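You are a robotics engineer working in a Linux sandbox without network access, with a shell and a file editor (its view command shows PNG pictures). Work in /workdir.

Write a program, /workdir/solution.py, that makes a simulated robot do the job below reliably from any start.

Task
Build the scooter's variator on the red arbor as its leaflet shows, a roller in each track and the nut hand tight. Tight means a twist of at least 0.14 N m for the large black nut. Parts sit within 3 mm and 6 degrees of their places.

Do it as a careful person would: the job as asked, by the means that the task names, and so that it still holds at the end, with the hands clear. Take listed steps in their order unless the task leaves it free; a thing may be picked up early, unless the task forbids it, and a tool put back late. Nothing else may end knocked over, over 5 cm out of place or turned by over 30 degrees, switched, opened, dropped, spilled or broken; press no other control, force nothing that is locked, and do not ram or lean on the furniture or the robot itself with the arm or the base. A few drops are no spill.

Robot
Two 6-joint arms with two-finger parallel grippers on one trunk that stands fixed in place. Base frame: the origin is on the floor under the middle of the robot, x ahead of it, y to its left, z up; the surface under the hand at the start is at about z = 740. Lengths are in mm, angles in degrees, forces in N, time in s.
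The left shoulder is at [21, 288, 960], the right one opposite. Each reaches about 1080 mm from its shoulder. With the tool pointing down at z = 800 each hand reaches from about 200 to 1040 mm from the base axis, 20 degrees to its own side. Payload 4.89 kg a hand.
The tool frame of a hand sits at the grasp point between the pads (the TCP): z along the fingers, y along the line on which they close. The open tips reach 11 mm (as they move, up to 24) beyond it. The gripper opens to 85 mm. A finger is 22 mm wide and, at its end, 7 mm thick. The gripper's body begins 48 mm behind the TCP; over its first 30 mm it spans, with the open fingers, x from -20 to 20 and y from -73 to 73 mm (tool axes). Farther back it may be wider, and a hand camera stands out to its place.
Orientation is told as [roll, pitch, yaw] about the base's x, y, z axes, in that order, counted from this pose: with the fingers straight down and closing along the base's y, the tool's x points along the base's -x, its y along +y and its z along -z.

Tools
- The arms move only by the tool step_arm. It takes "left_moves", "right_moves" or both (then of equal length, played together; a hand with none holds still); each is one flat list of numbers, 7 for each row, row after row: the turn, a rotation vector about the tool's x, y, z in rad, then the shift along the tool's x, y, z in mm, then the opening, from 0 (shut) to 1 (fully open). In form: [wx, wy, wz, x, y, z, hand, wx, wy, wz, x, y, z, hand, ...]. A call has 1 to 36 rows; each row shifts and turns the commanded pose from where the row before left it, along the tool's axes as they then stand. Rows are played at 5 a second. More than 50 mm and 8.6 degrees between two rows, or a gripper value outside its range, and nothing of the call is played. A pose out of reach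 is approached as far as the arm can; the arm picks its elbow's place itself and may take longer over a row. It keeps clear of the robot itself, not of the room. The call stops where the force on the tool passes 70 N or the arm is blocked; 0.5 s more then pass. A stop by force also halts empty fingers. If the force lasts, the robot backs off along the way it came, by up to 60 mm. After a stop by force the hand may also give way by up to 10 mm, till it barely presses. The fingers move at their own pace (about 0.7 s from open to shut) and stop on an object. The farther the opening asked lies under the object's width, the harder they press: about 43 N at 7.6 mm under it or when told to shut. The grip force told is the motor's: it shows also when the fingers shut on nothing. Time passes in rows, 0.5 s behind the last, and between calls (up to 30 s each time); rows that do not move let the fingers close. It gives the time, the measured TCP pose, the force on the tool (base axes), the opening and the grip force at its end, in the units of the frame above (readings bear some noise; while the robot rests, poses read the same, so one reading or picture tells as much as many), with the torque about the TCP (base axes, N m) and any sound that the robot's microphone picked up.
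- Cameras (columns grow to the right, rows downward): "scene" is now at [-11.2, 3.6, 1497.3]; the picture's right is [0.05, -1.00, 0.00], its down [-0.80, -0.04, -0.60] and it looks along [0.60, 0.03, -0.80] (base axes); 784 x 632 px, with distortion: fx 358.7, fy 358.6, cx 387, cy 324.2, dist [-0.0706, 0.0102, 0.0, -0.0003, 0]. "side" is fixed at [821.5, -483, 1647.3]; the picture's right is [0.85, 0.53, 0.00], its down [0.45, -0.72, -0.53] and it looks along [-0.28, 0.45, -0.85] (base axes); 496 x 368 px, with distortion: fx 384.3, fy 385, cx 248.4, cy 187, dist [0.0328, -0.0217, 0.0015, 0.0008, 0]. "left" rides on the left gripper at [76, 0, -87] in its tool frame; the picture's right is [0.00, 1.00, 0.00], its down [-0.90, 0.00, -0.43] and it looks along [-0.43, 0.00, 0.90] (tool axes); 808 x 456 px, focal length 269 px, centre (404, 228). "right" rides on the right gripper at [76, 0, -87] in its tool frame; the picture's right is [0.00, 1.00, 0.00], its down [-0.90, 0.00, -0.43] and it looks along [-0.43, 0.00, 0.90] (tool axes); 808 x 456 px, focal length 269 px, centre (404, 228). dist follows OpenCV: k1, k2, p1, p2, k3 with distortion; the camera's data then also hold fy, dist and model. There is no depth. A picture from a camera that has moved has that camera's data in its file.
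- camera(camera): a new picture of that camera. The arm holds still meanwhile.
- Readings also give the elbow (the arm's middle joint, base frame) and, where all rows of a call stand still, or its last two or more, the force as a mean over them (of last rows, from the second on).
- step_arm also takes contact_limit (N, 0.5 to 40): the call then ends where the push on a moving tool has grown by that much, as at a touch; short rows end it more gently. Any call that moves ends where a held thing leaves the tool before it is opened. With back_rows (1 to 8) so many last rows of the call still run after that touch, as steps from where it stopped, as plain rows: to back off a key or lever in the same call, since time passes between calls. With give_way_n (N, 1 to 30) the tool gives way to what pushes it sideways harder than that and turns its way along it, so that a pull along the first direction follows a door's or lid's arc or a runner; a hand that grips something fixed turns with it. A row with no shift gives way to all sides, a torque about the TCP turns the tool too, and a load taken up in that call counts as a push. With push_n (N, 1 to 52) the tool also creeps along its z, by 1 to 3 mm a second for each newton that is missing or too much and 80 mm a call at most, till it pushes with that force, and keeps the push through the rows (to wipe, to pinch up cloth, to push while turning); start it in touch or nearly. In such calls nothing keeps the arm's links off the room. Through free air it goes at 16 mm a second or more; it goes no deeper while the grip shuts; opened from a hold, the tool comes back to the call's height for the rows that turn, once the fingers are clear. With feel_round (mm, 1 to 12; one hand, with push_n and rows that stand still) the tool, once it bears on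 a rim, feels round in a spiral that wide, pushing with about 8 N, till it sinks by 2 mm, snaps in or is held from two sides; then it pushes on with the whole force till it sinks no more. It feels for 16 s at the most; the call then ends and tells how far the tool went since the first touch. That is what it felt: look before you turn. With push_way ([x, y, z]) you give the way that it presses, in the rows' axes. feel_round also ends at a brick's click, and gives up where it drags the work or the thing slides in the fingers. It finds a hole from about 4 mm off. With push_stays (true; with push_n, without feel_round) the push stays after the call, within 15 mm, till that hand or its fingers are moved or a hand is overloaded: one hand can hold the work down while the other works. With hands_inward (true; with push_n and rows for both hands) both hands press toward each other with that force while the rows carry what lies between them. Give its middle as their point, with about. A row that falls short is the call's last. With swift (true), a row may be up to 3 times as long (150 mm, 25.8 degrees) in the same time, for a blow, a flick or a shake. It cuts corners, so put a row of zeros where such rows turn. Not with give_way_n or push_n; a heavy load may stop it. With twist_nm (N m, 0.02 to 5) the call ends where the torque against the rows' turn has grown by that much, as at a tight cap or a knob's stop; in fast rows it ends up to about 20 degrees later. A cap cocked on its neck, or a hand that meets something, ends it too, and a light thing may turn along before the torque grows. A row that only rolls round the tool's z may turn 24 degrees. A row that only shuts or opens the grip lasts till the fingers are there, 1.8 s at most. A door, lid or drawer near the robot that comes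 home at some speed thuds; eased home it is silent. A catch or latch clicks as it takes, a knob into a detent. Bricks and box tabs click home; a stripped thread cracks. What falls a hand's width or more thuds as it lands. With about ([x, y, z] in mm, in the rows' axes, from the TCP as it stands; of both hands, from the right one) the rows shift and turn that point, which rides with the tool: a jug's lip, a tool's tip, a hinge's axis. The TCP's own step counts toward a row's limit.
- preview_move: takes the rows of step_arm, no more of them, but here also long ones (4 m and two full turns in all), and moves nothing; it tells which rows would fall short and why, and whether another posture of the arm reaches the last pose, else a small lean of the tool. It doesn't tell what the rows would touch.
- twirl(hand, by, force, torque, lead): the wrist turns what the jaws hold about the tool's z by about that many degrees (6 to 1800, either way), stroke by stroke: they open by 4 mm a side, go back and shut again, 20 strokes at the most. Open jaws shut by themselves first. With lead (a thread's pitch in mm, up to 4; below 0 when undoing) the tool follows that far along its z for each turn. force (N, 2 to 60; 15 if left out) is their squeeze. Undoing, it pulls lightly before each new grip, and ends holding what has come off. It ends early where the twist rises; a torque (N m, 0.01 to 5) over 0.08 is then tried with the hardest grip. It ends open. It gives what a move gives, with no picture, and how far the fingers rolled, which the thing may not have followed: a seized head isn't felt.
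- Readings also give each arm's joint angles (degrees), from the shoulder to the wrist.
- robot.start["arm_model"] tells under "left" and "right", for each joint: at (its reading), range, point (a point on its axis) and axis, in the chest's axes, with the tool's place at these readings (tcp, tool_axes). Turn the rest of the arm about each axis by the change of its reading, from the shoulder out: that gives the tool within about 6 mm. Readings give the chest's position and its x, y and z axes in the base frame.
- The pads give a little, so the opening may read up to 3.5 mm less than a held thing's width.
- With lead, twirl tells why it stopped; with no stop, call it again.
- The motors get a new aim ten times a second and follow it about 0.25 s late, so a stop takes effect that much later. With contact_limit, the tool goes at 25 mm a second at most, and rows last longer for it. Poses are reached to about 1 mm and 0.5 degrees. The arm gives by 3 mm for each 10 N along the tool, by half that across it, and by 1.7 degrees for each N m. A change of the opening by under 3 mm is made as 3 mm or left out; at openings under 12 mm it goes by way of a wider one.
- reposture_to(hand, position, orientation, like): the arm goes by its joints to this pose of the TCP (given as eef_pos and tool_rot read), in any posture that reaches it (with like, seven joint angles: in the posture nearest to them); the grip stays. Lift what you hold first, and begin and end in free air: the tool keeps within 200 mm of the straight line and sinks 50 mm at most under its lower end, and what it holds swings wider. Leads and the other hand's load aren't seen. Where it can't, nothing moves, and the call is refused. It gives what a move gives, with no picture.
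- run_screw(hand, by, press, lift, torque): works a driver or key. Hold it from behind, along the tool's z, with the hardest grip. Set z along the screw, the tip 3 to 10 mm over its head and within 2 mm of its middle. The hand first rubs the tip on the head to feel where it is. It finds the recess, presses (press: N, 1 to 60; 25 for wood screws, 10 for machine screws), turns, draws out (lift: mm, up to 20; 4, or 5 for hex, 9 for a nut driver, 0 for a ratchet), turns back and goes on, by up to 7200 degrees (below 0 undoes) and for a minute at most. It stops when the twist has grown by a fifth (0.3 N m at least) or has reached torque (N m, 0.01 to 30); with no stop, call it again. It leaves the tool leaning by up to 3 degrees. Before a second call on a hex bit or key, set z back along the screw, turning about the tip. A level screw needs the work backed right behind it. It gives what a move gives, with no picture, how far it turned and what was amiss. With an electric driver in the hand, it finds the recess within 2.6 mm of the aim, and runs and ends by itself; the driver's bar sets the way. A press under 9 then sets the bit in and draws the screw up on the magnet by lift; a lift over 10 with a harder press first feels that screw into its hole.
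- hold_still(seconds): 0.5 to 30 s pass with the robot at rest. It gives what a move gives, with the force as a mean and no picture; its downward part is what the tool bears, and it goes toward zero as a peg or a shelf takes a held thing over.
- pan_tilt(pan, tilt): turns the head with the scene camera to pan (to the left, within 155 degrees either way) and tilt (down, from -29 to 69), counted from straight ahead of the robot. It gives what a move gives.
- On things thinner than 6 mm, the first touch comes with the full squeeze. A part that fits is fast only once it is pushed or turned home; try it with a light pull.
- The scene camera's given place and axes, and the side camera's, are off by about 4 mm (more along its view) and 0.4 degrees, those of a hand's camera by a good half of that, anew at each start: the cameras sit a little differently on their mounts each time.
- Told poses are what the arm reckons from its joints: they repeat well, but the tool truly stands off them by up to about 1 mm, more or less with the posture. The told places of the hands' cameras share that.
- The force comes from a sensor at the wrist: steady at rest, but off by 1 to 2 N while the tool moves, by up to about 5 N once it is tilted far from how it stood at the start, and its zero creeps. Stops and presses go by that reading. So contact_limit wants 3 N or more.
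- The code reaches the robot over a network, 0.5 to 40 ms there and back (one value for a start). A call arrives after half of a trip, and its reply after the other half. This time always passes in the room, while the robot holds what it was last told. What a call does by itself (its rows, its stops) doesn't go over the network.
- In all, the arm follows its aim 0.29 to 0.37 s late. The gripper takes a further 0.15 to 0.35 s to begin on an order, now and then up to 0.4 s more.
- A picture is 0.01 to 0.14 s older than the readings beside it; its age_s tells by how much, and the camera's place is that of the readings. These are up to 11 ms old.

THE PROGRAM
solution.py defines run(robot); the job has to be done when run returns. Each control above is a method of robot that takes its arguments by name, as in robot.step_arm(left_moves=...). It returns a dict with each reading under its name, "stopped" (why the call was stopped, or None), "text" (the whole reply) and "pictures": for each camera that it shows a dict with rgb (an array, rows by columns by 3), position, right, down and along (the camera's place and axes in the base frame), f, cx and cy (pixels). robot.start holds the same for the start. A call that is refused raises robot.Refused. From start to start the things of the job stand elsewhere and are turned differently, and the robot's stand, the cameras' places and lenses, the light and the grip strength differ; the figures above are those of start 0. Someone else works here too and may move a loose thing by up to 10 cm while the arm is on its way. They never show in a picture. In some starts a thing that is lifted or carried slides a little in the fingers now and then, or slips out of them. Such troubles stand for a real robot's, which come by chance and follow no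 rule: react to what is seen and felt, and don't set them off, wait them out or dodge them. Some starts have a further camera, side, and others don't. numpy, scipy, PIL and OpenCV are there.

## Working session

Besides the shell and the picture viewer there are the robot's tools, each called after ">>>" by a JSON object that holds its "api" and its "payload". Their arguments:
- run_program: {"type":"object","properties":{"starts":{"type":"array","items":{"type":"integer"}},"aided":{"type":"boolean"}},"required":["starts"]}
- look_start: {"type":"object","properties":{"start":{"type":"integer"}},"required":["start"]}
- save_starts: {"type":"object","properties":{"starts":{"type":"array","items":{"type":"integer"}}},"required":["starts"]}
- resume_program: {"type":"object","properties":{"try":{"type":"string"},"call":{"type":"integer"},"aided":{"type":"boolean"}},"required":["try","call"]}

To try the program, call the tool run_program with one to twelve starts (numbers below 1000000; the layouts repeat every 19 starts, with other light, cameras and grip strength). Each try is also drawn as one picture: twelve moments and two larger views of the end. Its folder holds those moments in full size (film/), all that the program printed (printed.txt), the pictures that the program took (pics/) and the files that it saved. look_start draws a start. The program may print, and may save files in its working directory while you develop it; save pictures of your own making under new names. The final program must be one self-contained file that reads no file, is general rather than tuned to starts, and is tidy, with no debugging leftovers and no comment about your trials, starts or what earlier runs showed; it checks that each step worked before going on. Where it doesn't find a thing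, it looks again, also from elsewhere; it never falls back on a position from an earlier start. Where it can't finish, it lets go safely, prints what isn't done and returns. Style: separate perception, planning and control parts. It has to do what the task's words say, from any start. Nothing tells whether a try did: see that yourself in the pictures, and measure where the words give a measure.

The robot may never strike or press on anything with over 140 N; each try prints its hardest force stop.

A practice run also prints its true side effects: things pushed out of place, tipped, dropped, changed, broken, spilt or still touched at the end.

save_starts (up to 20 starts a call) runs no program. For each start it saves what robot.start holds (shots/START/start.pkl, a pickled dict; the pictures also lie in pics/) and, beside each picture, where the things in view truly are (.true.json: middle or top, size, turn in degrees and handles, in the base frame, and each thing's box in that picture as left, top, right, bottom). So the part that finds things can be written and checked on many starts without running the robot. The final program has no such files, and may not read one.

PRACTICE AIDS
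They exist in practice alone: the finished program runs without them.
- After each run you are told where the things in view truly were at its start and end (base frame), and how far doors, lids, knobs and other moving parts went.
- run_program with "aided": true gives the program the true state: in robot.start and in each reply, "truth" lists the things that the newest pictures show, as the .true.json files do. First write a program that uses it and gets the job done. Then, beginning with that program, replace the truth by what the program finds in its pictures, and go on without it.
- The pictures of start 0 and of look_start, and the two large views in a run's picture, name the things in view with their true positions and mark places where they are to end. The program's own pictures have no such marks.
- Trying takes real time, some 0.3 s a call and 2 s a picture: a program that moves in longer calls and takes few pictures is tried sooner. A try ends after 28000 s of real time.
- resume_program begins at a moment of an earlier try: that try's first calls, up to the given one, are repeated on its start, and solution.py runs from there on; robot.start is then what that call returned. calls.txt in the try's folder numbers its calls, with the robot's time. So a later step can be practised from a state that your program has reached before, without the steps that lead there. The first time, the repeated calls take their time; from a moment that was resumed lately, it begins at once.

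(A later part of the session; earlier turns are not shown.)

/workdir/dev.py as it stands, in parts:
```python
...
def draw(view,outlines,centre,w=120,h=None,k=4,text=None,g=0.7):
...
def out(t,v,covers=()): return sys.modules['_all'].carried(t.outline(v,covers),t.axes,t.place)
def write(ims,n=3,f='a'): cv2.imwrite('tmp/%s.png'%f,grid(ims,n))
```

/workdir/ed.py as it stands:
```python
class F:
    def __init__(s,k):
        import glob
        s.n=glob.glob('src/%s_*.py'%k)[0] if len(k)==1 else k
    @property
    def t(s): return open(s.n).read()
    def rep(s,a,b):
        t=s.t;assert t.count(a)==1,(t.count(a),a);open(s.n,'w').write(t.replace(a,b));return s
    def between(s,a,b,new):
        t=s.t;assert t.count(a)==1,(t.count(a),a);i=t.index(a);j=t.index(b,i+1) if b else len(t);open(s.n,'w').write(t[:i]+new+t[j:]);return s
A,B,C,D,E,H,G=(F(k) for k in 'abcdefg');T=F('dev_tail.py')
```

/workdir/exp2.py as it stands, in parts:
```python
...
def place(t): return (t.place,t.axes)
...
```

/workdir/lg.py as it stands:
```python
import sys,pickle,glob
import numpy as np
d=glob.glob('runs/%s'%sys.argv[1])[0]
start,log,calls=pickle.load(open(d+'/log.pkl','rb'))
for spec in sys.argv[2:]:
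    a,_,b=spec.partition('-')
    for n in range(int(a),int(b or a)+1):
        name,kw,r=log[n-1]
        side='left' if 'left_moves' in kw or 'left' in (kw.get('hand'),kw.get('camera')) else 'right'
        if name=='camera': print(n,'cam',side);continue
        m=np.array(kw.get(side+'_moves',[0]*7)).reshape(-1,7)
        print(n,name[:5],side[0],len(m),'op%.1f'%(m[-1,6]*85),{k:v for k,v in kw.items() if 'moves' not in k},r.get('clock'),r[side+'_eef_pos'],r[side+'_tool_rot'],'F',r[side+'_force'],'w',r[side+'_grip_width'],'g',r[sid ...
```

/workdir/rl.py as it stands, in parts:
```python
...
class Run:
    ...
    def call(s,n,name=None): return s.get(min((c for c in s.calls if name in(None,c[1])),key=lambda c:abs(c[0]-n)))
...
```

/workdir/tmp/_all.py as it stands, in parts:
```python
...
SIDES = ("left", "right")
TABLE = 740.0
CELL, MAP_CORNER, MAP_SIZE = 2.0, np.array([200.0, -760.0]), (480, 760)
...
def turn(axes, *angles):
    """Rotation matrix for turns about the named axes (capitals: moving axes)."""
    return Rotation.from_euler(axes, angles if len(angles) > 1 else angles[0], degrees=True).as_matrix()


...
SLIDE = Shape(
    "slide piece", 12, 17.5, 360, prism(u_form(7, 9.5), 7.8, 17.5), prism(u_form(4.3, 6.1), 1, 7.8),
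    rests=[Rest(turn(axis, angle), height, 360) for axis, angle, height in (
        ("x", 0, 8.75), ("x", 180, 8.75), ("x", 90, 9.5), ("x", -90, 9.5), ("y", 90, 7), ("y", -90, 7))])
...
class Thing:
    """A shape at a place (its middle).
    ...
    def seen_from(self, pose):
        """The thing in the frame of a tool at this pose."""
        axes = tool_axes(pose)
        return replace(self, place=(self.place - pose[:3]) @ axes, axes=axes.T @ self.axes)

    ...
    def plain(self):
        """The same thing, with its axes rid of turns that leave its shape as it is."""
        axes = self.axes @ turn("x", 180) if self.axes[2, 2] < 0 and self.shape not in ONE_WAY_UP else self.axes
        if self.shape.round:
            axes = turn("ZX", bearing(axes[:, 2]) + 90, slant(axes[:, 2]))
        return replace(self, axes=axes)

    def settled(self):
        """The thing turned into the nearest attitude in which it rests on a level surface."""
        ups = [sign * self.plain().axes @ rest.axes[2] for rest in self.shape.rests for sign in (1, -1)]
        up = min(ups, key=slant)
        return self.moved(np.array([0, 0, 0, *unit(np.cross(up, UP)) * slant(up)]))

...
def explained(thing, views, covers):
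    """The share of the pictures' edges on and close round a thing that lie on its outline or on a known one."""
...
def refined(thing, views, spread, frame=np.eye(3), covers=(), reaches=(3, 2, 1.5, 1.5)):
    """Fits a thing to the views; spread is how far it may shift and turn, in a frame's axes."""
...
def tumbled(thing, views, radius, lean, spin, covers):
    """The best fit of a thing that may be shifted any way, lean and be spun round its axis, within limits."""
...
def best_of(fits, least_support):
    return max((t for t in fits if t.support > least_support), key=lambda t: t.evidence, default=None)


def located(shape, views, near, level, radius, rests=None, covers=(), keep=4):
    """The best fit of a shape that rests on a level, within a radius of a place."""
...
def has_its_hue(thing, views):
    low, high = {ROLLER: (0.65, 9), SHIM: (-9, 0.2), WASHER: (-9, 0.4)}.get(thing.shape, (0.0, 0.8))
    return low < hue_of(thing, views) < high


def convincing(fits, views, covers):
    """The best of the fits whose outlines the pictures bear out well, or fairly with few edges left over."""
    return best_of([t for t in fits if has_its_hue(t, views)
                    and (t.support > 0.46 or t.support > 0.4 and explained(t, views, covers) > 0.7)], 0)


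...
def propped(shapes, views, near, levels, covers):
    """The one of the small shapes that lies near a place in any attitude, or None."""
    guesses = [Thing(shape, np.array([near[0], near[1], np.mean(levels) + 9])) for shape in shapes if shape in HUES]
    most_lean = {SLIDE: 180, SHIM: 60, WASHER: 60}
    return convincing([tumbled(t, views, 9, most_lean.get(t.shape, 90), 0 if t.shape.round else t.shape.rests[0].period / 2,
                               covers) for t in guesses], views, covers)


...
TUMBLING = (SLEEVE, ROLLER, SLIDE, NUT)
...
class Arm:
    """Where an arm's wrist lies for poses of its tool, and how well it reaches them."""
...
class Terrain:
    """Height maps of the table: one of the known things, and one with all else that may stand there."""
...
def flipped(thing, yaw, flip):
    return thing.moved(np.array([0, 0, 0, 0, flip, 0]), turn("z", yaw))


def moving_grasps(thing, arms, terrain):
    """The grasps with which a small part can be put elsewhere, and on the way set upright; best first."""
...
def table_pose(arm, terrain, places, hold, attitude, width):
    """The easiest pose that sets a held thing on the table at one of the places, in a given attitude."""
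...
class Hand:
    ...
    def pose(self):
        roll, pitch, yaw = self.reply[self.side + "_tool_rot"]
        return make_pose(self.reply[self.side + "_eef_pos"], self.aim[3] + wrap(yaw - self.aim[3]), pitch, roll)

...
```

```bash
cd /workdir; sort -k4 -n -r tmp/mon.txt | head -2; grep -h RES runs/022_start13/trace.txt | cut -c1-220; echo; grep -E "RES|twirl" runs/022_start1/trace.txt | cut -c1-700; for s in 0 1 4 2; do echo == $s; grep -E "SETBACK|STOP" runs/022_start$s/trace.txt | cut -c1-120; done
```

```text
Mem:            3984         325        3685          13         195        3659
Mem:            3984         687        3336          13         169        3297
#189 RES 8 1 -4.5 9 z0.6 F2.2 w35.9 g0.1 | z3.4 F0.5 w25.2 g0.0 | z13.7 F-1.3 w26.0 g0.1 | z13.6 F0.8 w26.0 g0.2 [([766.0, -104.0, 741.0], 0)]
#208 RES 8 3 -4.5 9 z0.7 F6.4 w35.9 g0.0 | z3.4 F0.8 w26.0 g0.1 | z14.4 F0.0 w26.0 g0.1 | z14.7 F-0.1 w26.0 g0.1 [([765.0, -105.0, 741.0], 0)]
#227 RES 8 3 -4.5 12 z0.3 F6.2 w36.3 g0.0 | z2.7 F1.7 w26.0 g0.1 | z14.5 F0.1 w26.0 g0.2 | z14.3 F0.2 w26.0 g0.0 [([767.0, -107.0, 741.0], 0)]
#243 RES 8 7 -4.5 11 z0.5 F14.0 w35.9 g1.6 | z0.9 F14.6 w30.0 g16.4 | Xz3.8 F-0.2 w34.0 g0.0 [([767.0, -107.0, 741.0], 0)]
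#263 RES 8 3 -8 11 z0.7 F6.8 w35.7 g0.0 | z3.3 F1.2 w22.9 g0.1 | z15.4 F-0.4 w22.9 g0.0 | z15.7 F-1.2 w22.9 g0.1 [([767.0, -107.0, 741.0], 0)]
#282 RES 20 1 -4.5 9 z1.2 F2.9 w35.7 g0.0 | z3.6 F7.2 w22.9 g1.3 | Xz6.1 F-0.6 w26.0 g0.0 [([766.0, -106.0, 741.0], 0)]
#305 RES 20 3 -4.5 9 z1.1 F7.0 w35.7 g0.0 | z3.6 F1.7 w25.6 g0.1 | z13.9 F-0.6 w25.6 g0.1 | z14.2 F-0.2 w25.6 g0.0 [([765.0, -103.0, 741.0], 0)]
#323 RES 20 3 -4.5 12 z0.0 F6.6 w35.7 g0.0 | z2.6 F11.8 w22.5 g2.6 | Xz5.2 F0.1 w22.9 g0.0 [([765.0, -103.0, 741.0], 0)]
#342 RES 20 7 -4.5 11 z0.5 F16.1 w36.3 g1.8 | z1.0 F16.8 w28.8 g17.6 | Xz3.2 F0.3 w26.0 g0.0 [([765.0, -101.0, 741.0], 0)]
#362 RES 20 3 -8 11 z0.5 F6.8 w36.3 g0.4 | z3.4 F1.9 w20.4 g0.1 | z15.0 F0.0 w23.1 g0.0 | z14.5 F-0.3 w23.1 g0.0 [([765.0, -100.0, 741.0], 0)]
#465 RES 0 14 -4.5 0 z-2.4 F21.5 w48.7 g6.7 | z1.2 F27.6 w29.6 g15.7 | Xz3.8 F-0.9 w26.5 g0.1 [([766.0, -99.0, 741.0], 0)]
#484 RES 0 14 -9 0 z-2.1 F21.9 w47.7 g6.6 | z1.3 F28.5 w28.3 g13.9 | Xz3.8 F0.0 w19.1 g0.1 [([765.0, -96.0, 741.0], 0)]

#772   twirl [900] ->  [626.0, -60.5, 895.6, 19.1, 1.3, 0.8] 900.0
#773   twirl [900] ->  [626.2, -60.5, 892.8, 19.1, 1.8, 1.1] 900.0
#774   twirl [900] -> the twist at the wrist rose to the torque asked for [626.1, -60.5, 892.4, 23.6, 2.0, 1.1] 331.0
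#785   twirl [-900] ->  [625.8, -60.5, 896.3, 172.7, -0.2, -0.9] -870.0
#785 RES  29.2 0.0 0, 1363.0]
#786   twirl [-900] ->  [625.1, -60.0, 899.9, 172.3, -0.4, -0.3] -720.0
#786 RES  29.2 0.1 , 1363.0]
#787   twirl [-900] -> it has come off its thread and is still held [626.5, -60.1, 908.3, 172.2, -0.5, 0.3] -720.0
#787 RES it has come off its thread and is still held 18.9 26.2 ef_pos: [626.5, -60.1, 908.3]
#788 RES 18.9 26.4
== 0
#212   STOP stopped in row 2 (right hand): the held thing left the tool; the commanded pose is now the measured one
#213 SETBACK the pulley face has slipped
#790   STOP the twist at the wrist rose to the torque asked for
== 1
#187   STOP stopped in row 2 (right hand): the held thing left the tool; the commanded pose is now the measured one
#188 SETBACK the pulley face has slipped
#774   STOP the twist at the wrist rose to the torque asked for
#787   STOP it has come off its thread and is still held
== 4
#306 SETBACK the roller is not where it was
#367 SETBACK the fingers did not get hold of the roller
#381 SETBACK the fingers did not get hold of the roller
#868 SETBACK the fingers did not get hold of the nut
#935   STOP the twist at the wrist rose to the torque asked for
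== 2
#156 SETBACK the pulley face is not where it was
#568 SETBACK the slide piece is not where it was
#840 SETBACK the slide piece could not be set ready
#969 SETBACK the slide piece could not be set ready
#1100 SETBACK the slide piece could not be set ready
#1231 SETBACK the slide piece could not be set ready
#1364 SETBACK the slide piece could not be set ready
#1494 SETBACK the slide piece could not be set ready
#1624 SETBACK the slide piece could not be set ready
#1753 SETBACK the slide piece could not be set ready
#1885 SETBACK the slide piece could not be set ready
#2012 SETBACK the slide piece could not be set ready
```

```bash
cd /workdir && awk -F'[# ]' '$2>=540 && $2<=800' runs/022_start2/trace.txt | cut -c1-230 | grep -v feel_down
```

```text
#540   read_stack  -> [] [<plate [620.2, 19.5, 846.3] y173.4 l0.1 s0.70 ~amp plate[0.2, 0.5, -0.7] y23 t0>]
#540 do_step [piece]
#547   examine [[520.5, -67.1, 749.2]] -> <piece [521.8, -68.4, 748.2] y118.4 l18.2 s0.59 ~ide piece[1.8, -1.4, -0.8] y117 t0> 
#547 pick [{l [521.8, -68.4, 769.3, -61.6, 0.0] w19/33 c2.1 f0}]
#554   pinch [19.4] -> True 
#556   in_fingers  -> <piece [520.9, -67.2, 748.2] y118.4 l18.2 s0.39 ~ide piece[0.9, -1.2, -0.8] y118 t0> w18.8 in tool [0.7, -0.2, 21.2]
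#557 put_down [0]
#568   propped  -> None 
#568   examine [[459.8, -17.8, 748.7]] -> None 
#568 SETBACK the slide piece is not where it was
#575   examine [[398.5, -102.2, 748.7]] -> <piece [398.3, -101.5, 747.5] y160.2 l0.0 s0.56 ~ide piece[0.3, 0.5, -1.5] y160 t0> 
#575 pick [{l [398.3, -101.5, 772.3, -19.8, 0.0] w19/33 c0.7 f0}]
#583   pinch [19.0] -> True 
#585   in_fingers  -> <piece [398.2, -101.1, 747.5] y160.3 l0.0 s0.68 ~ide piece[0.2, 0.9, -1.5] y160 t0> w18.8 in tool [0.6, 0.1, 24.6]
#589   check_hold  -> [0.3 0.0] <piece [577.0, 24.2, 868.3] y173.2 l0.3 s0.65 ~ide piece[0.0, 0.2, -1.7] y173 t0>
#600   read_stack  -> [] [<piece [577.3, 24.2, 844.4] y173.4 l0.3 s0.55 ~ide piece[0.3, 0.2, -1.6] y173 t0> <plate [620.3, 19.3, 845.9] y173.3 l0.1 s0.60 ~amp plate[0.3, 0.3, -1.1] y23 t0>]
#612   read_stack  -> [] [<piece [577.2, 24.3, 844.5] y173.9 l0.7 s0.53 ~ide piece[0.2, 0.3, -1.5] y173 t0> <plate [620.3, 19.4, 846.0] y173.3 l0.1 s0.65 ~amp plate[0.3, 0.4, -1.0] y23 t0>]
#612   stray_on_stack  -> None 
#620   examine [[621.4, -339.7, 759.2]] -> <piece [621.2, -339.6, 759.5] y-74.4 l0.1 s0.58 ~ide piece[0.2, -0.6, 0.5] y-75 t0> 
#620 pick [{r [621.2, -339.6, 784.3, -74.4, -0.0] w19/33 c0.3 f0}]
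#629   pinch [19.0] -> True 
#631   in_fingers  -> <piece [621.7, -339.2, 759.5] y-74.7 l0.1 s0.51 ~ide piece[0.7, -0.2, 0.5] y-75 t0> w18.8 in tool [-0.4, 0.5, 25.1]
#635   check_hold  -> [0.3 0.0] <piece [646.6, 53.9, 870.5] y53.1 l0.2 s0.50 ~ide piece[-0.4, -0.1, 1.5] y53 t0>
#648   read_stack  -> [] [<piece [577.6, 23.5, 846.9] y173.6 l1.3 s0.59 ~ide piece[0.6, -0.5, 0.9] y173 t0> <piece [647.1, 53.2, 846.8] y53.0 l1.1 s0.55 ~ide piece[0.1, -0.8, 0.8] y53 t0> <plate [619.6, 17.6, 846.7] y174.6 l0.2 s0
#660   read_stack  -> [] [<piece [577.1, 23.5, 846.6] y173.0 l2.5 s0.58 ~ide piece[0.1, -0.5, 0.6] y173 t0> <piece [647.1, 53.2, 846.8] y53.1 l1.4 s0.57 ~ide piece[0.1, -0.8, 0.8] y53 t0> <plate [619.9, 18.4, 848.0] y173.6 l0.2 s0
#660   stray_on_stack  -> None 
#660 survey_table []
#707   examine [[478.0, -18.0]] -> <piece [476.8, -18.7, 746.1] y-181.3 l90.2 s0.49 ~ide piece[-0.2, 0.3, -0.9] y179 t90> 
#713   examine [[476.8, -18.7, 746.1]] -> <piece [477.2, -18.3, 746.8] y-179.3 l84.9 s0.53 ~ide piece[0.2, 0.7, -0.2] y179 t90> 
#713 pick [{l [477.2, -18.3, 767.9, 0.7, 0.0] w19/33 c12.3 f0}]
#720   pinch [19.0] -> True 
#722   in_fingers  -> <piece [477.1, -18.6, 746.8] y-179.4 l84.9 s0.44 ~ide piece[0.1, 0.4, -1.2] y157 t90> w19.3 in tool [-0.2, 0.0, 20.7]
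#723 put_down [0]
#734   examine [[459.9, 58.1, 746.6]] -> <piece [460.0, 58.2, 746.3] y-212.5 l85.3 s0.54 ~ide piece[-0.0, 0.2, -0.7] y150 t90> 
#734 pick [{l [460.0, 58.2, 767.4, -32.5, 0.0] w19/33 c12.1 f0}]
#742   pinch [19.2] -> True 
#744   in_fingers  -> <piece [459.7, 58.5, 746.3] y-212.2 l85.3 s0.41 ~ide piece[-0.3, 0.5, -0.7] y141 t90> w19.3 in tool [0.3, 0.1, 21.1]
#745 put_down [0]
#756   examine [[460.1, 57.8, 747.2]] -> <piece [460.3, 58.5, 746.3] y-214.4 l86.9 s0.55 ~ide piece[0.3, 0.5, -0.7] y147 t90> 
#756 pick [{l [460.3, 58.5, 767.4, -34.4, 0.0] w19/33 c12.1 f0}]
#764   pinch [19.2] -> True 
#766   in_fingers  -> <piece [459.9, 58.3, 746.4] y-214.5 l86.9 s0.35 ~ide piece[-0.1, 0.3, -0.6] y-68 t90> w19.3 in tool [-0.6, -0.1, 20.9]
#767 put_down [0]
#778   examine [[459.1, 58.3, 746.9]] -> <piece [458.8, 59.2, 746.7] y-204.4 l91.9 s0.54 ~ide piece[-0.2, 1.2, -0.3] y156 t90> 
#778 pick [{l [458.8, 59.2, 767.8, -24.4, 0.0] w19/33 c12.1 f0}]
#787   pinch [19.3] -> True 
#789   in_fingers  -> <piece [458.5, 58.8, 746.7] y-204.0 l91.9 s0.41 ~ide piece[-0.5, 0.8, -0.3] y45 t90> w18.8 in tool [-0.1, -0.2, 21.2]
#790 put_down [0]
```

```bash
cd /workdir && awk -F'[# ]' '$2>=195 && $2<=260' runs/022_start0/trace.txt | cut -c1-200; python lg.py 022_start0 207-214; echo; python lg.py 022_start1 182-189; sed -n 1,400p tmp/mon.txt | awk '{print $4}' | sort -n | tail -1
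```

```text
#202   examine [[428.0, 73.4, 759.2]] -> <face [428.2, 73.5, 756.1] y0.5 l0.1 s0.83 ~lley face[-0.8, -0.5, -0.9] y-81 t0> 
#202 pick [{r [428.3, 73.5, 790.9, 44.2, 0.1] w30/44 c0.5 f0}]
#208   feel_down [790.9] -> -0.3 [427.9, 73.1, 790.6, 44.2, 0.2, 0.0] F[0.5, 0.5, 0.4] w43.3
#209   pinch [29.5] -> True 
#211   in_fingers  -> <face [428.1, 73.6, 756.1] y124.1 l0.2 s0.84 ~lley face[-0.9, 0.6, -0.9] y-81 t0> w30.7 in tool [-0.6, 0.2, 34.7]
#212   STOP stopped in row 2 (right hand): the held thing left the tool; the commanded pose is now the measured one
#213 SETBACK the pulley face has slipped
#213 survey_table []
#259   examine [[428.1, 73.7, 757.4]] -> <face [429.1, 74.0, 756.1] y1.7 l0.1 s0.85 ~lley face[0.1, 0.0, -0.9] y-71 t0> 
#259 pick [{l [429.2, 74.1, 790.8, -29.1, 0.0] w30/44 c0.0 f0}]
207 step_ r 1 op43.5 {} 292.1 [428.1, 73.0, 832.6] [0.0, 0.1, 44.2] F [0.1, 1.0, 0.0] w 43.3 g 0.0  
208 step_ r 14 op43.5 {'contact_limit': 4.5} 295.5 [427.9, 73.1, 790.6] [0.0, 0.2, 44.2] F [0.5, 0.5, 0.4] w 43.3 g 0.0  
209 step_ r 3 op21.5 {} 297.1 [427.9, 73.1, 790.8] [0.0, 0.1, 44.1] F [0.7, 0.8, 0.8] w 30.7 g 37.4  
210 step_ r 1 op21.5 {} 297.9 [427.9, 73.1, 790.8] [0.0, 0.1, 44.1] F [0.9, 0.7, 0.6] w 30.7 g 37.3  
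211 cam right
212 step_ r 2 op21.5 {} 298.9 [428.1, 73.1, 810.6] [0.0, 0.0, 44.3] F [0.2, 0.4, -0.5] w 19.2 g 0.0 stopped in row 2 (right hand): the held thing left the tool; the commanded pose is now the 
213 step_ r 3 op21.5 {} 300.1 [428.0, 73.0, 810.7] [0.0, 0.0, 44.3] F [0.8, 0.7, -0.3] w 21.8 g 0.1  
214 step_ r 1 op21.5 {} 301.0 [427.9, 72.9, 839.5] [0.0, 0.0, 44.3] F [0.4, 0.5, -0.3] w 21.8 g 0.0  

182 step_ r 1 op43.5 {} 260.1 [518.2, 94.8, 833.4] [-0.1, 0.0, 41.7] F [-0.5, 0.3, -0.2] w 43.9 g 0.0  
183 step_ r 14 op43.5 {'contact_limit': 4.5} 263.6 [518.2, 94.6, 791.4] [-0.1, 0.0, 41.7] F [-0.2, 0.1, 0.9] w 43.9 g 0.0  
184 step_ r 3 op21.5 {} 265.6 [518.2, 94.6, 791.4] [-0.1, 0.0, 41.6] F [-0.1, 0.3, 0.8] w 30.8 g 22.3  
185 step_ r 1 op21.5 {} 266.5 [518.2, 94.6, 791.4] [-0.1, 0.0, 41.6] F [0.0, 0.2, 0.8] w 30.8 g 22.6  
186 cam right
187 step_ r 2 op21.5 {} 267.5 [518.4, 94.5, 811.2] [-0.1, 0.0, 41.6] F [-0.6, -0.1, 0.1] w 22.1 g 0.0 stopped in row 2 (right hand): the held thing left the tool; the commanded pose is now the 
188 step_ r 3 op21.5 {} 268.8 [518.4, 94.4, 811.2] [-0.1, 0.0, 41.7] F [-0.2, 0.2, -0.1] w 22.1 g 0.1  
189 step_ r 1 op21.5 {} 269.7 [518.2, 94.5, 835.8] [-0.1, 0.0, 41.7] F [-0.6, -0.1, 0.1] w 22.1 g 0.0  
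3685
```

```bash
cd /workdir && grep -H -A2 "in_fingers  -> <face" runs/0{19,22}_start*/trace.txt | cut -c6-210 | grep -v feel_down; awk '{print $4}' tmp/mon.txt | sort -n | tail -1; tail -2 tmp/mon.txt
```

```text
019_start0/trace.txt:#210   in_fingers  -> <face [428.9, 74.1, 755.9] y1.2 l0.1 s0.84 ~lley face[-0.1, 0.1, -1.1] y-72 t0> w28.1 in tool [0.4, 0.3, 37.8]
019_start0/trace.txt-#214   check_hold  -> [0.4 0.0] <face [591.2, -7.8, 906.2] y-9.6 l0.3 s0.79 ~lley face[0.2, 0.2, -0.8] y-82 t0>
019_start0/trace.txt-#216   STOP stopped in row 6 (right hand): the held thing left the tool; the commanded pose is now the measured one

019_start1/trace.txt:#187   in_fingers  -> <face [519.2, 95.2, 756.4] y0.0 l0.1 s0.85 ~lley face[0.2, 0.2, -0.6] y152 t0> w28.1 in tool [-0.2, -0.1, 37.2]
019_start1/trace.txt-#191   check_hold  -> [0.3 0.1] <face [626.3, -59.6, 906.0] y-21.3 l0.3 s0.82 ~lley face[0.3, 0.4, 0.0] y131 t0>

019_start13/trace.txt:#189   in_fingers  -> <face [571.1, 136.6, 756.1] y-5.7 l0.2 s0.80 ~lley face[0.1, -0.4, -0.9] y-172 t0> w28.3 in tool [-0.2, 0.1, 37.1]
019_start13/trace.txt-#193   check_hold  -> [0.5 0.1] <face [626.4, -37.7, 907.7] y-15.8 l0.4 s0.80 ~lley face[0.4, 0.3, -0.3] y178 t0>

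022_start0/trace.txt:#211   in_fingers  -> <face [428.1, 73.6, 756.1] y124.1 l0.2 s0.84 ~lley face[-0.9, 0.6, -0.9] y-81 t0> w30.7 in tool [-0.6, 0.2, 34.7]
022_start0/trace.txt-#212   STOP stopped in row 2 (right hand): the held thing left the tool; the commanded pose is now the measured one
022_start0/trace.txt-#213 SETBACK the pulley face has slipped

022_start0/trace.txt:#269   in_fingers  -> <face [429.0, 73.8, 756.1] y150.7 l0.2 s0.84 ~lley face[0.0, -0.2, -0.9] y-71 t0> w31.1 in tool [0.5, 0.1, 35.5]
022_start0/trace.txt-#273   check_hold  -> [0.3 0.0] <face [591.7, -8.3, 907.7] y150.2 l0.4 s0.80 ~lley face[-0.3, -0.3, -0.3] y-71 t0>

022_start1/trace.txt:#186   in_fingers  -> <face [518.6, 95.1, 756.3] y-148.4 l0.1 s0.85 ~lley face[-0.4, 0.1, -0.7] y141 t0> w30.8 in tool [-0.7, 0.2, 35.1]
022_start1/trace.txt-#187   STOP stopped in row 2 (right hand): the held thing left the tool; the commanded pose is now the measured one
022_start1/trace.txt-#188 SETBACK the pulley face has slipped

022_start1/trace.txt:#244   in_fingers  -> <face [519.8, 95.7, 756.0] y-16.0 l0.3 s0.85 ~lley face[0.8, -0.3, -1.0] y153 t0> w31.3 in tool [0.1, -0.0, 35.4]
022_start1/trace.txt-#248   check_hold  -> [0.5 0.0] <face [627.1, -60.3, 907.0] y-21.3 l0.4 s0.82 ~lley face[1.1, -0.3, -1.0] y147 t0>

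022_start2/trace.txt:#214   in_fingers  -> <face [555.1, 249.9, 755.9] y131.2 l0.1 s0.82 ~lley face[0.1, -0.1, -1.1] y121 t0> w31.1 in tool [0.5, -0.3, 34.9]
022_start2/trace.txt-#218   check_hold  -> [0.6 0.0] <face [620.1, 20.1, 906.3] y117.6 l0.3 s0.73 ~lley face[0.1, 0.1, -0.7] y107 t0>

022_start3/trace.txt:#165   in_fingers  -> <face [452.8, 45.4, 756.7] y-88.5 l0.1 s0.85 ~lley face[-0.2, 0.4, -0.3] y-161 t0> w28.7 in tool [0.6, 0.2, 35.4]
022_start3/trace.txt-#169   check_hold  -> [0.5 0.0] <face [599.9, -45.0, 906.7] y-102.6 l0.1 s0.83 ~lley face[-0.1, 0.0, -0.3] y-175 t0>

022_start4/trace.txt:#187   in_fingers  -> <face [457.8, 178.1, 755.8] y81.4 l0.2 s0.87 ~lley face[-0.2, 0.1, -1.2] y57 t0> w30.8 in tool [-0.6, -0.0, 34.1]
022_start4/trace.txt-#191   check_hold  -> [0.3 0.1] <face [599.0, -1.4, 905.3] y74.3 l0.2 s0.83 ~lley face[-0.0, 0.6, -0.7] y50 t1>
3685
root         1  0.4  0.3  66396 14296 ?        S<Ll 20:44   0:32 /process_api --firecracker-init --addr 0.0.0.0:2024 --max-ws-buffer-size 32768 --bloc
```

```bash
cd /workdir && for k in face shim sleeve cup plate gear washer nut; do echo -n "$k: "; grep -h "in_fingers  -> <$k" runs/0{19,22}_start*/trace.txt | sed 's/.*> w\([0-9.]*\) .*/\1/' | tr '\n' ' '; echo; done; echo;  awk -F'[# ]' '($2>=295 && $2<=400)||($2>=850 && $2<=935)' runs/022_start4/trace.txt | cut -c1-230 | grep -v "feel_down.*> -\?0\."
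```

```text
face: 28.1 28.1 28.3 30.7 31.1 30.8 31.3 31.1 28.7 30.8 
shim: 28.5 30.8 30.0 28.5 30.8 30.9 30.5 30.8 30.8 
sleeve: 24.1 22.3 22.3 22.5 22.5 24.1 22.3 22.3 24.1 22.0 22.4 22.1 
cup: 35.1 35.1 36.1 35.3 35.3 35.1 36.1 36.1 35.3 35.3 
plate: 26.3 26.5 26.3 26.5 24.9 26.2 26.9 
gear: 55.1 54.8 55.1 54.5 53.9 56.0 
washer: 25.2 25.2 25.2 26.9 25.2 26.3 
nut: 19.2 19.1 18.9 19.2 18.9 18.9 19.2 22.1 22.1 18.8 

#299   read_stack  -> [] [<cup [599.4, -1.3, 830.6] y-176.1 l0.3 s0.62 ~oller cup[-0.6, 0.7, -1.4] y154 t0>]
#299 do_step [roller]
#306   propped  -> None 
#306   examine [[583.1, -180.0, 758.4]] -> None 
#306 SETBACK the roller is not where it was
#313   examine [[533.1, -183.8, 758.6]] -> <roller [533.3, -183.5, 758.4] y3.3 l0.0 s0.68 ~er weight[0.3, 0.5, -0.6] y4 t90> 
#313 pick [{r [533.3, -183.5, 783.0, 3.3, 0.0] w14/28 c0.0 f0}]
#322   pinch [14.0] -> True 
#324   in_fingers  -> <roller [533.5, -183.5, 758.4] y3.7 l0.0 s0.72 ~er weight[0.5, 0.5, -0.6] y4 t90> w14.0 in tool [0.3, -0.0, 24.3]
#328   check_hold  -> [0.1 0.0] <roller [573.4, -17.6, 854.4] y34.3 l0.1 s0.59 ~er weight[0.4, 0.4, -0.6] y36 t90>
#340   read_stack  -> [] [<roller [574.1, -17.2, 831.2] y-145.6 l0.1 s0.60 ~er weight[0.1, -0.2, 0.2] y-147 t90> <cup [597.9, -0.6, 831.3] y-176.5 l0.1 s0.62 ~oller cup[-0.1, 0.4, 0.3] y153 t0>]
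#352   read_stack  -> [] [<roller [573.9, -16.6, 830.8] y-142.4 l2.1 s0.52 ~er weight[-0.1, 0.4, -0.2] y-147 t90> <cup [597.7, -0.6, 831.3] y-176.6 l0.1 s0.62 ~oller cup[-0.3, 0.4, 0.3] y153 t0>]
#352   stray_on_stack  -> None 
#358   examine [[588.4, -249.8, 758.8]] -> <roller [588.3, -249.9, 758.6] y2.9 l0.0 s0.67 ~er weight[0.3, 0.1, -0.4] y4 t90> 
#358 pick [{r [588.3, -249.9, 783.2, 2.9, 0.0] w14/28 c0.0 f0}]
#365   feel_down [783.2] -> 8.4 [587.9, -249.0, 791.6, 3.2, -0.2, 0.1] F[-0.4, -0.6, 1.0] w28.3
#367 SETBACK the fingers did not get hold of the roller
#373   examine [[588.3, -249.9, 758.6]] -> <roller [588.3, -250.2, 759.1] y3.7 l0.0 s0.73 ~er weight[0.3, -0.2, 0.1] y4 t90> 
#373 pick [{l [588.3, -250.2, 783.7, -176.3, 0.0] w14/28 c2.7 f0}]
#379   feel_down [783.7] -> 7.1 [588.5, -249.7, 790.8, -176.3, 0.1, -0.3] F[0.4, 0.6, 1.2] w28.0
#381 SETBACK the fingers did not get hold of the roller
#388   examine [[588.3, -250.2, 759.1]] -> <roller [588.4, -249.9, 758.8] y3.4 l0.0 s0.69 ~er weight[0.4, 0.1, -0.2] y4 t90> 
#388 pick [{r [588.4, -249.9, 779.9, 93.4, 0.0] w17/31 c0.6 f0}]
#396   pinch [16.7] -> True 
#398   in_fingers  -> <roller [588.0, -249.8, 758.8] y3.6 l0.0 s0.63 ~er weight[0.0, 0.2, -0.2] y4 t90> w17.9 in tool [0.5, -0.0, 21.7]
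#399 put_down [0]
#852   read_stack  -> [] [<washer [599.7, -0.9, 864.1] y-176.1 l1.7 s0.75 ~ld washer[-0.3, 0.1, 0.1] y-55 t0>]
#852 do_step [nut]
#859   examine [[557.1, -126.1, 749.2]] -> <nut [556.9, -126.1, 749.6] y14.2 l89.9 s0.62> 
#859 pick [{r [556.9, -126.1, 774.6, 104.2, 0.0] w22/36 c15.2 f0}]
#866   pinch [22.0] -> False (22.00000516068252, 8.0, 0.0) w16.0 g16.6 F[-1.1, -0.6, 5.6]
#868 SETBACK the fingers did not get hold of the nut
#875   examine [[556.9, -126.1, 749.6]] -> <nut [557.8, -125.9, 749.1] y14.2 l90.0 s0.61> 
#875 pick [{r [556.5, -121.1, 770.2, -75.8, 0.0] w22/36 c16.1 f0}]
#882   pinch [22.0] -> True 
#884   in_fingers  -> <nut [558.0, -125.8, 749.1] y13.9 l90.0 s0.39> w22.1 in tool [-4.9, -0.2, 21.4]
#885 put_down [0]
#887   feel_down [767.9] -> 2.5 [456.3, -84.7, 770.4, 23.4, 0.0, 0.0] F[-0.1, -0.4, 0.8] w22.1
#895   examine [[460.9, -82.9, 749.0]] -> <nut [461.1, -83.0, 749.4] y113.2 l89.9 s0.65> 
#895 pick [{r [444.2, -90.2, 767.0, 23.2, -35.0] w22/36 c4.9 f90}]
#902   pinch [22.0] -> True 
#904   in_fingers  -> <nut [461.5, -82.7, 749.6] y113.0 l89.9 s0.58> w22.1 in tool [-4.8, 0.2, 24.5]
#905 put_down [90]
#907   feel_down [761.0] -> 2.6 [460.6, -94.5, 763.6, -17.4, 54.8, -0.5] F[1.5, -0.9, 1.6] w22.1
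#916   examine [[444.1, -89.4, 745.6]] -> <nut [444.3, -89.3, 745.9] y12.4 l0.1 s0.67> 
#916 pick [{r [444.2, -89.3, 767.0, 12.4, -0.1] w19/33 c0.0 f0}]
#924   pinch [19.0] -> True 
#926   in_fingers  -> <nut [443.9, -89.2, 745.9] y12.4 l0.1 s0.64> w18.8 in tool [0.4, 0.1, 20.9]
#930   check_hold  -> [0.1 0.0] <nut [599.0, -1.1, 896.3] y23.5 l0.3 s0.60>
#933   twirl [900] ->  [598.5, -0.8, 896.9, 23.5, -0.6, -1.1] 900.0
#934   twirl [900] ->  [599.0, -0.6, 894.7, 23.2, -1.3, -1.5] 900.0
#935   STOP the twist at the wrist rose to the torque asked for
#935   twirl [900] -> the twist at the wrist rose to the torque asked for [599.0, -0.9, 892.7, -8.9, -2.4, -0.7] 353.0
```

```bash
cd /workdir && cat > t19.py <<'EOF'
from rl import *
R=Run('022_start2')
_,a,k,res=R.call(547,'recognised')
shapes,vs,near,levels,covers=a
t=located(SLIDE,vs,near,levels[0],12,covers=covers)
print(levels,t.place,t.yaw,t.lean,t.support,t.evidence,explained(t,vs,covers),res.support,res.evidence,explained(res,vs,covers))
tt=Thing(SLIDE,np.array([520,-67,748.75]),turn('z',117));tt=refined(tt,vs,[2,2,2,.1,.1,3]);print(tt.place,tt.support,tt.evidence)
ims=[]
for v in vs: ims+=[draw(v,[],t.place,70,k=5),draw(v,[out(tt,v,covers)],t.place,70,k=5),draw(v,[out(res,v,covers)],t.place,70,k=5)]
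R=Run('022_start4')
_,a,k,res=R.call(358,'recognised')
for v in a[1]: ims+=[draw(v,[out(res,v)],res.place,175,k=2)]
write(ims,3)
EOF
python t19.py
```

```text
[740.0] [520.16746557 -66.31916241 747.75359322] 116.69041529800795 0.03155787531505187 0.543144385026738 58.614705882352936 0.7948360806704117 0.5894564843481251 59.15607843137255 0.7318700320016517
[520.20626558 -66.34094341 747.63735185] 0.542209952573087 58.7821568627451
```

View /workdir/tmp/a.png

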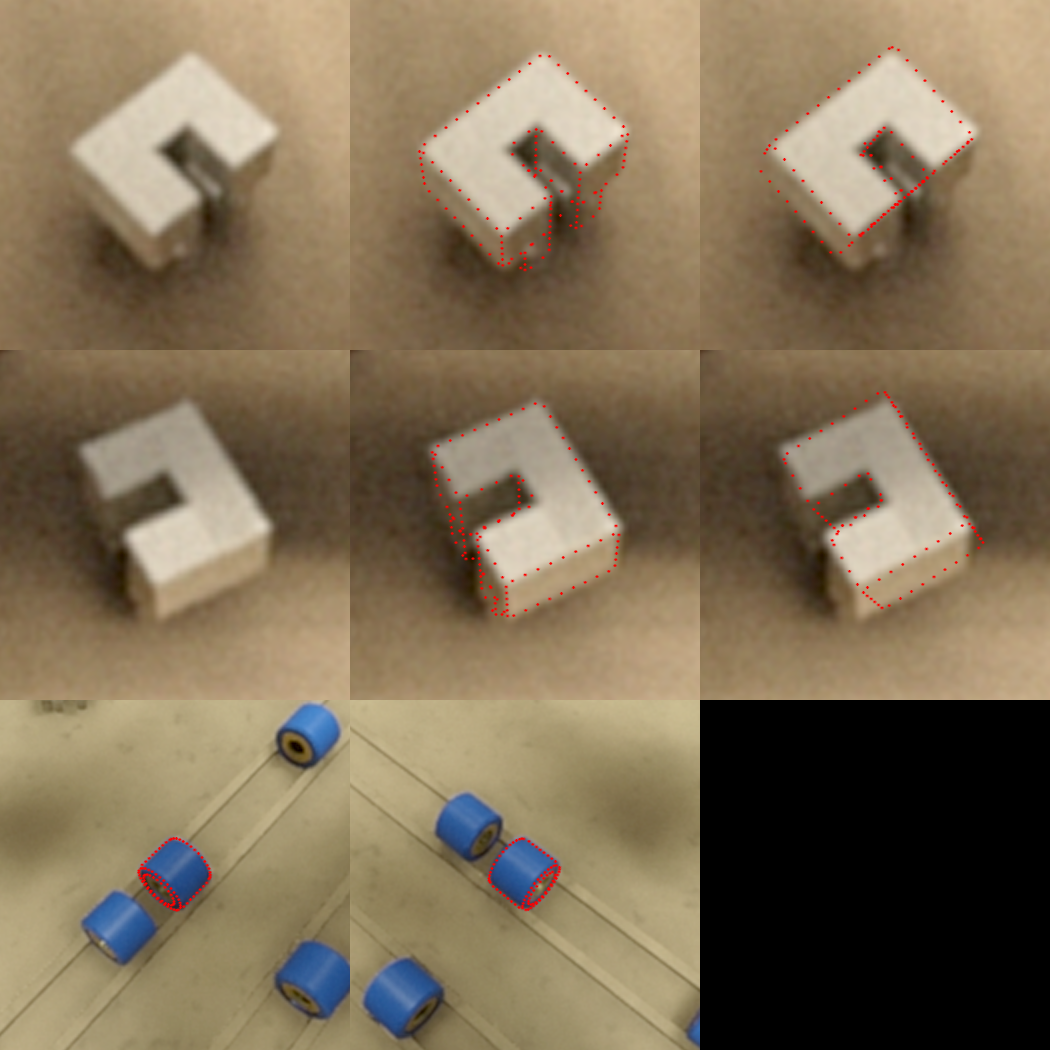

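```bash
cd /workdir && python - <<'EOF'
from ed import *
D.between('def convincing(','def propped(','''def convincing(fits, views, covers, favourite=None):
    """The fit that the pictures bear out best and that leaves the fewest edges over, if any is good enough."""
    merits = {}
    for thing in fits:
        share = explained(thing, views, covers)
        if (thing.support > 0.46 or thing.support > 0.4 and share > 0.7) and has_its_hue(thing, views):
            merits[thing] = thing.support + share + 0.12 * (thing is favourite)
    return max(merits, key=merits.get, default=None)


def recognised(shapes, views, near, levels, covers, radius=12, former=None):
    """The one of the shapes that lies near a place on one of the levels, or as it formerly did; or None."""
    fits = [located(shape, views, near, level, radius, covers=covers) for shape, level in product(shapes, levels)]
    resting, fits = best_of([t for t in fits if has_its_hue(t, views)], 0.25), []
    if resting:
        fits += [resting, refined(resting, views, [2.5, 2.5, 2.5, 8, 8, 0 if resting.shape.round else 8],
                                  resting.axes, covers, reaches=(4, 3, 2, 1.5, 1.5))]
    if former and not any(t.support > 0.55 for t in fits):
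        fits.append(tumbled(former, views, 6, 15, 18, covers))
    return convincing(fits, views, covers, resting)


''')
EOF
cat > t20.py <<'EOF'
from rl import *
R=Run('022_start2')
arms=[Arm(R.start,s) for s in SIDES]
ter=Terrain([],np.zeros(MAP_SIZE,np.float32))
places=[np.array([460.,58])]
for sh in TUMBLING:
  for i,rest in enumerate(sh.rests):
    o=[]
    for yaw in (0,50,100,150,200,250,300):
        t=Thing(sh,np.array([460,58,TABLE+rest.height-0.5]),turn('z',yaw)@turn('xy',2,-3)@rest.axes).plain()
        g=moving_grasps(t,arms,ter)[0]
        hold=t.seen_from(g.pose);arm=arms[SIDES.index(g.side)]
        att=flipped(t,g.pose[3],g.flip).settled()
        p=table_pose(arm,ter,places,hold,att,g.width)
        o.append('c%.1f p%d f%d>l%.0f%s'%(g.cost,g.pose[4],g.flip,att.lean,'' if p is not None else ' NOPLACE'))
    print(sh.name[-6:],i,'|'.join(o),hold.place.round(1))
EOF
python t20.py
```

```text
sleeve 0 c0.4 p0 f0>l0|c0.4 p0 f0>l0|c0.2 p0 f0>l0|c0.3 p0 f0>l0|c0.5 p0 f0>l0|c0.3 p0 f0>l0|c0.2 p0 f0>l0 [ 0.  0. 21.]
sleeve 1 c0.5 p-35 f90>l0|c0.1 p-35 f90>l0|c0.2 p-35 f90>l0|c0.5 p-35 f90>l0|c0.3 p-35 f90>l0|c0.1 p-35 f90>l0|c0.5 p-35 f90>l0 [ 0.  0. 21.]
roller 0 c0.3 p0 f0>l0|c0.1 p0 f0>l0|c0.2 p0 f0>l0|c0.5 p0 f0>l0|c0.2 p0 f0>l0|c0.1 p0 f0>l0|c0.3 p0 f0>l0 [ 0.   0.  21.1]
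roller 1 c12.4 p0 f0>l90|c12.4 p0 f0>l90|c12.2 p0 f0>l90|c12.3 p0 f0>l90|c12.5 p0 f0>l90|c12.3 p0 f0>l90|c12.2 p0 f0>l90 [ 0.   0.  21.1]
 piece 0 c0.6 p0 f0>l0|c0.7 p0 f0>l0|c0.7 p0 f0>l0|c0.5 p0 f0>l0|c0.7 p0 f0>l0|c0.7 p0 f0>l0|c0.6 p0 f0>l0 [ 0.   0.  21.1]
 piece 1 c9.1 p-35 f90>l90|c8.7 p-35 f90>l90|c8.8 p-35 f90>l90|c9.1 p-35 f90>l90|c8.9 p-35 f90>l90|c8.7 p-35 f90>l90|c9.1 p-35 f90>l90 [-0.  -0.  25.1]
 piece 2 c3.6 p-35 f90>l0|c3.5 p55 f-90>l0|c3.1 p55 f-90>l0|c3.3 p55 f-90>l0|c3.3 p-35 f90>l0|c3.1 p-35 f90>l0|c3.5 p-35 f90>l0 [-2.  -0.  25.1]
 piece 3 c3.5 p-35 f90>l0|c3.1 p-35 f90>l0|c3.2 p-35 f90>l0|c3.5 p-35 f90>l0|c3.8 p55 f-90>l0|c3.2 p55 f-90>l0|c3.2 p55 f-90>l0 [-2.   0.  25.1]
 piece 4 c12.2 p0 f0>l90|c12.5 p0 f0>l90|c12.3 p0 f0>l90|c12.1 p0 f0>l90|c12.3 p0 f0>l90|c12.5 p0 f0>l90|c12.2 p0 f0>l90 [ 0.   0.  21.1]
 piece 5 c12.2 p0 f0>l98|c12.5 p0 f0>l98|c12.3 p0 f0>l98|c12.2 p0 f0>l98|c12.3 p0 f0>l98|c12.6 p0 f0>l98|c12.2 p0 f0>l98 [ 0.   0.  21.1]
nut 0 c0.6 p0 f0>l0|c0.5 p0 f0>l0|c0.4 p0 f0>l0|c0.5 p0 f0>l0|c0.7 p0 f0>l0|c0.5 p0 f0>l0|c0.5 p0 f0>l0 [ 0.   0.  21.1]
nut 1 c12.4 p0 f0>l90|c12.1 p0 f0>l90|c12.2 p0 f0>l90|c12.5 p0 f0>l90|c12.2 p0 f0>l90|c12.1 p0 f0>l90|c12.3 p0 f0>l90 [ 0.  0. 21.]
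```

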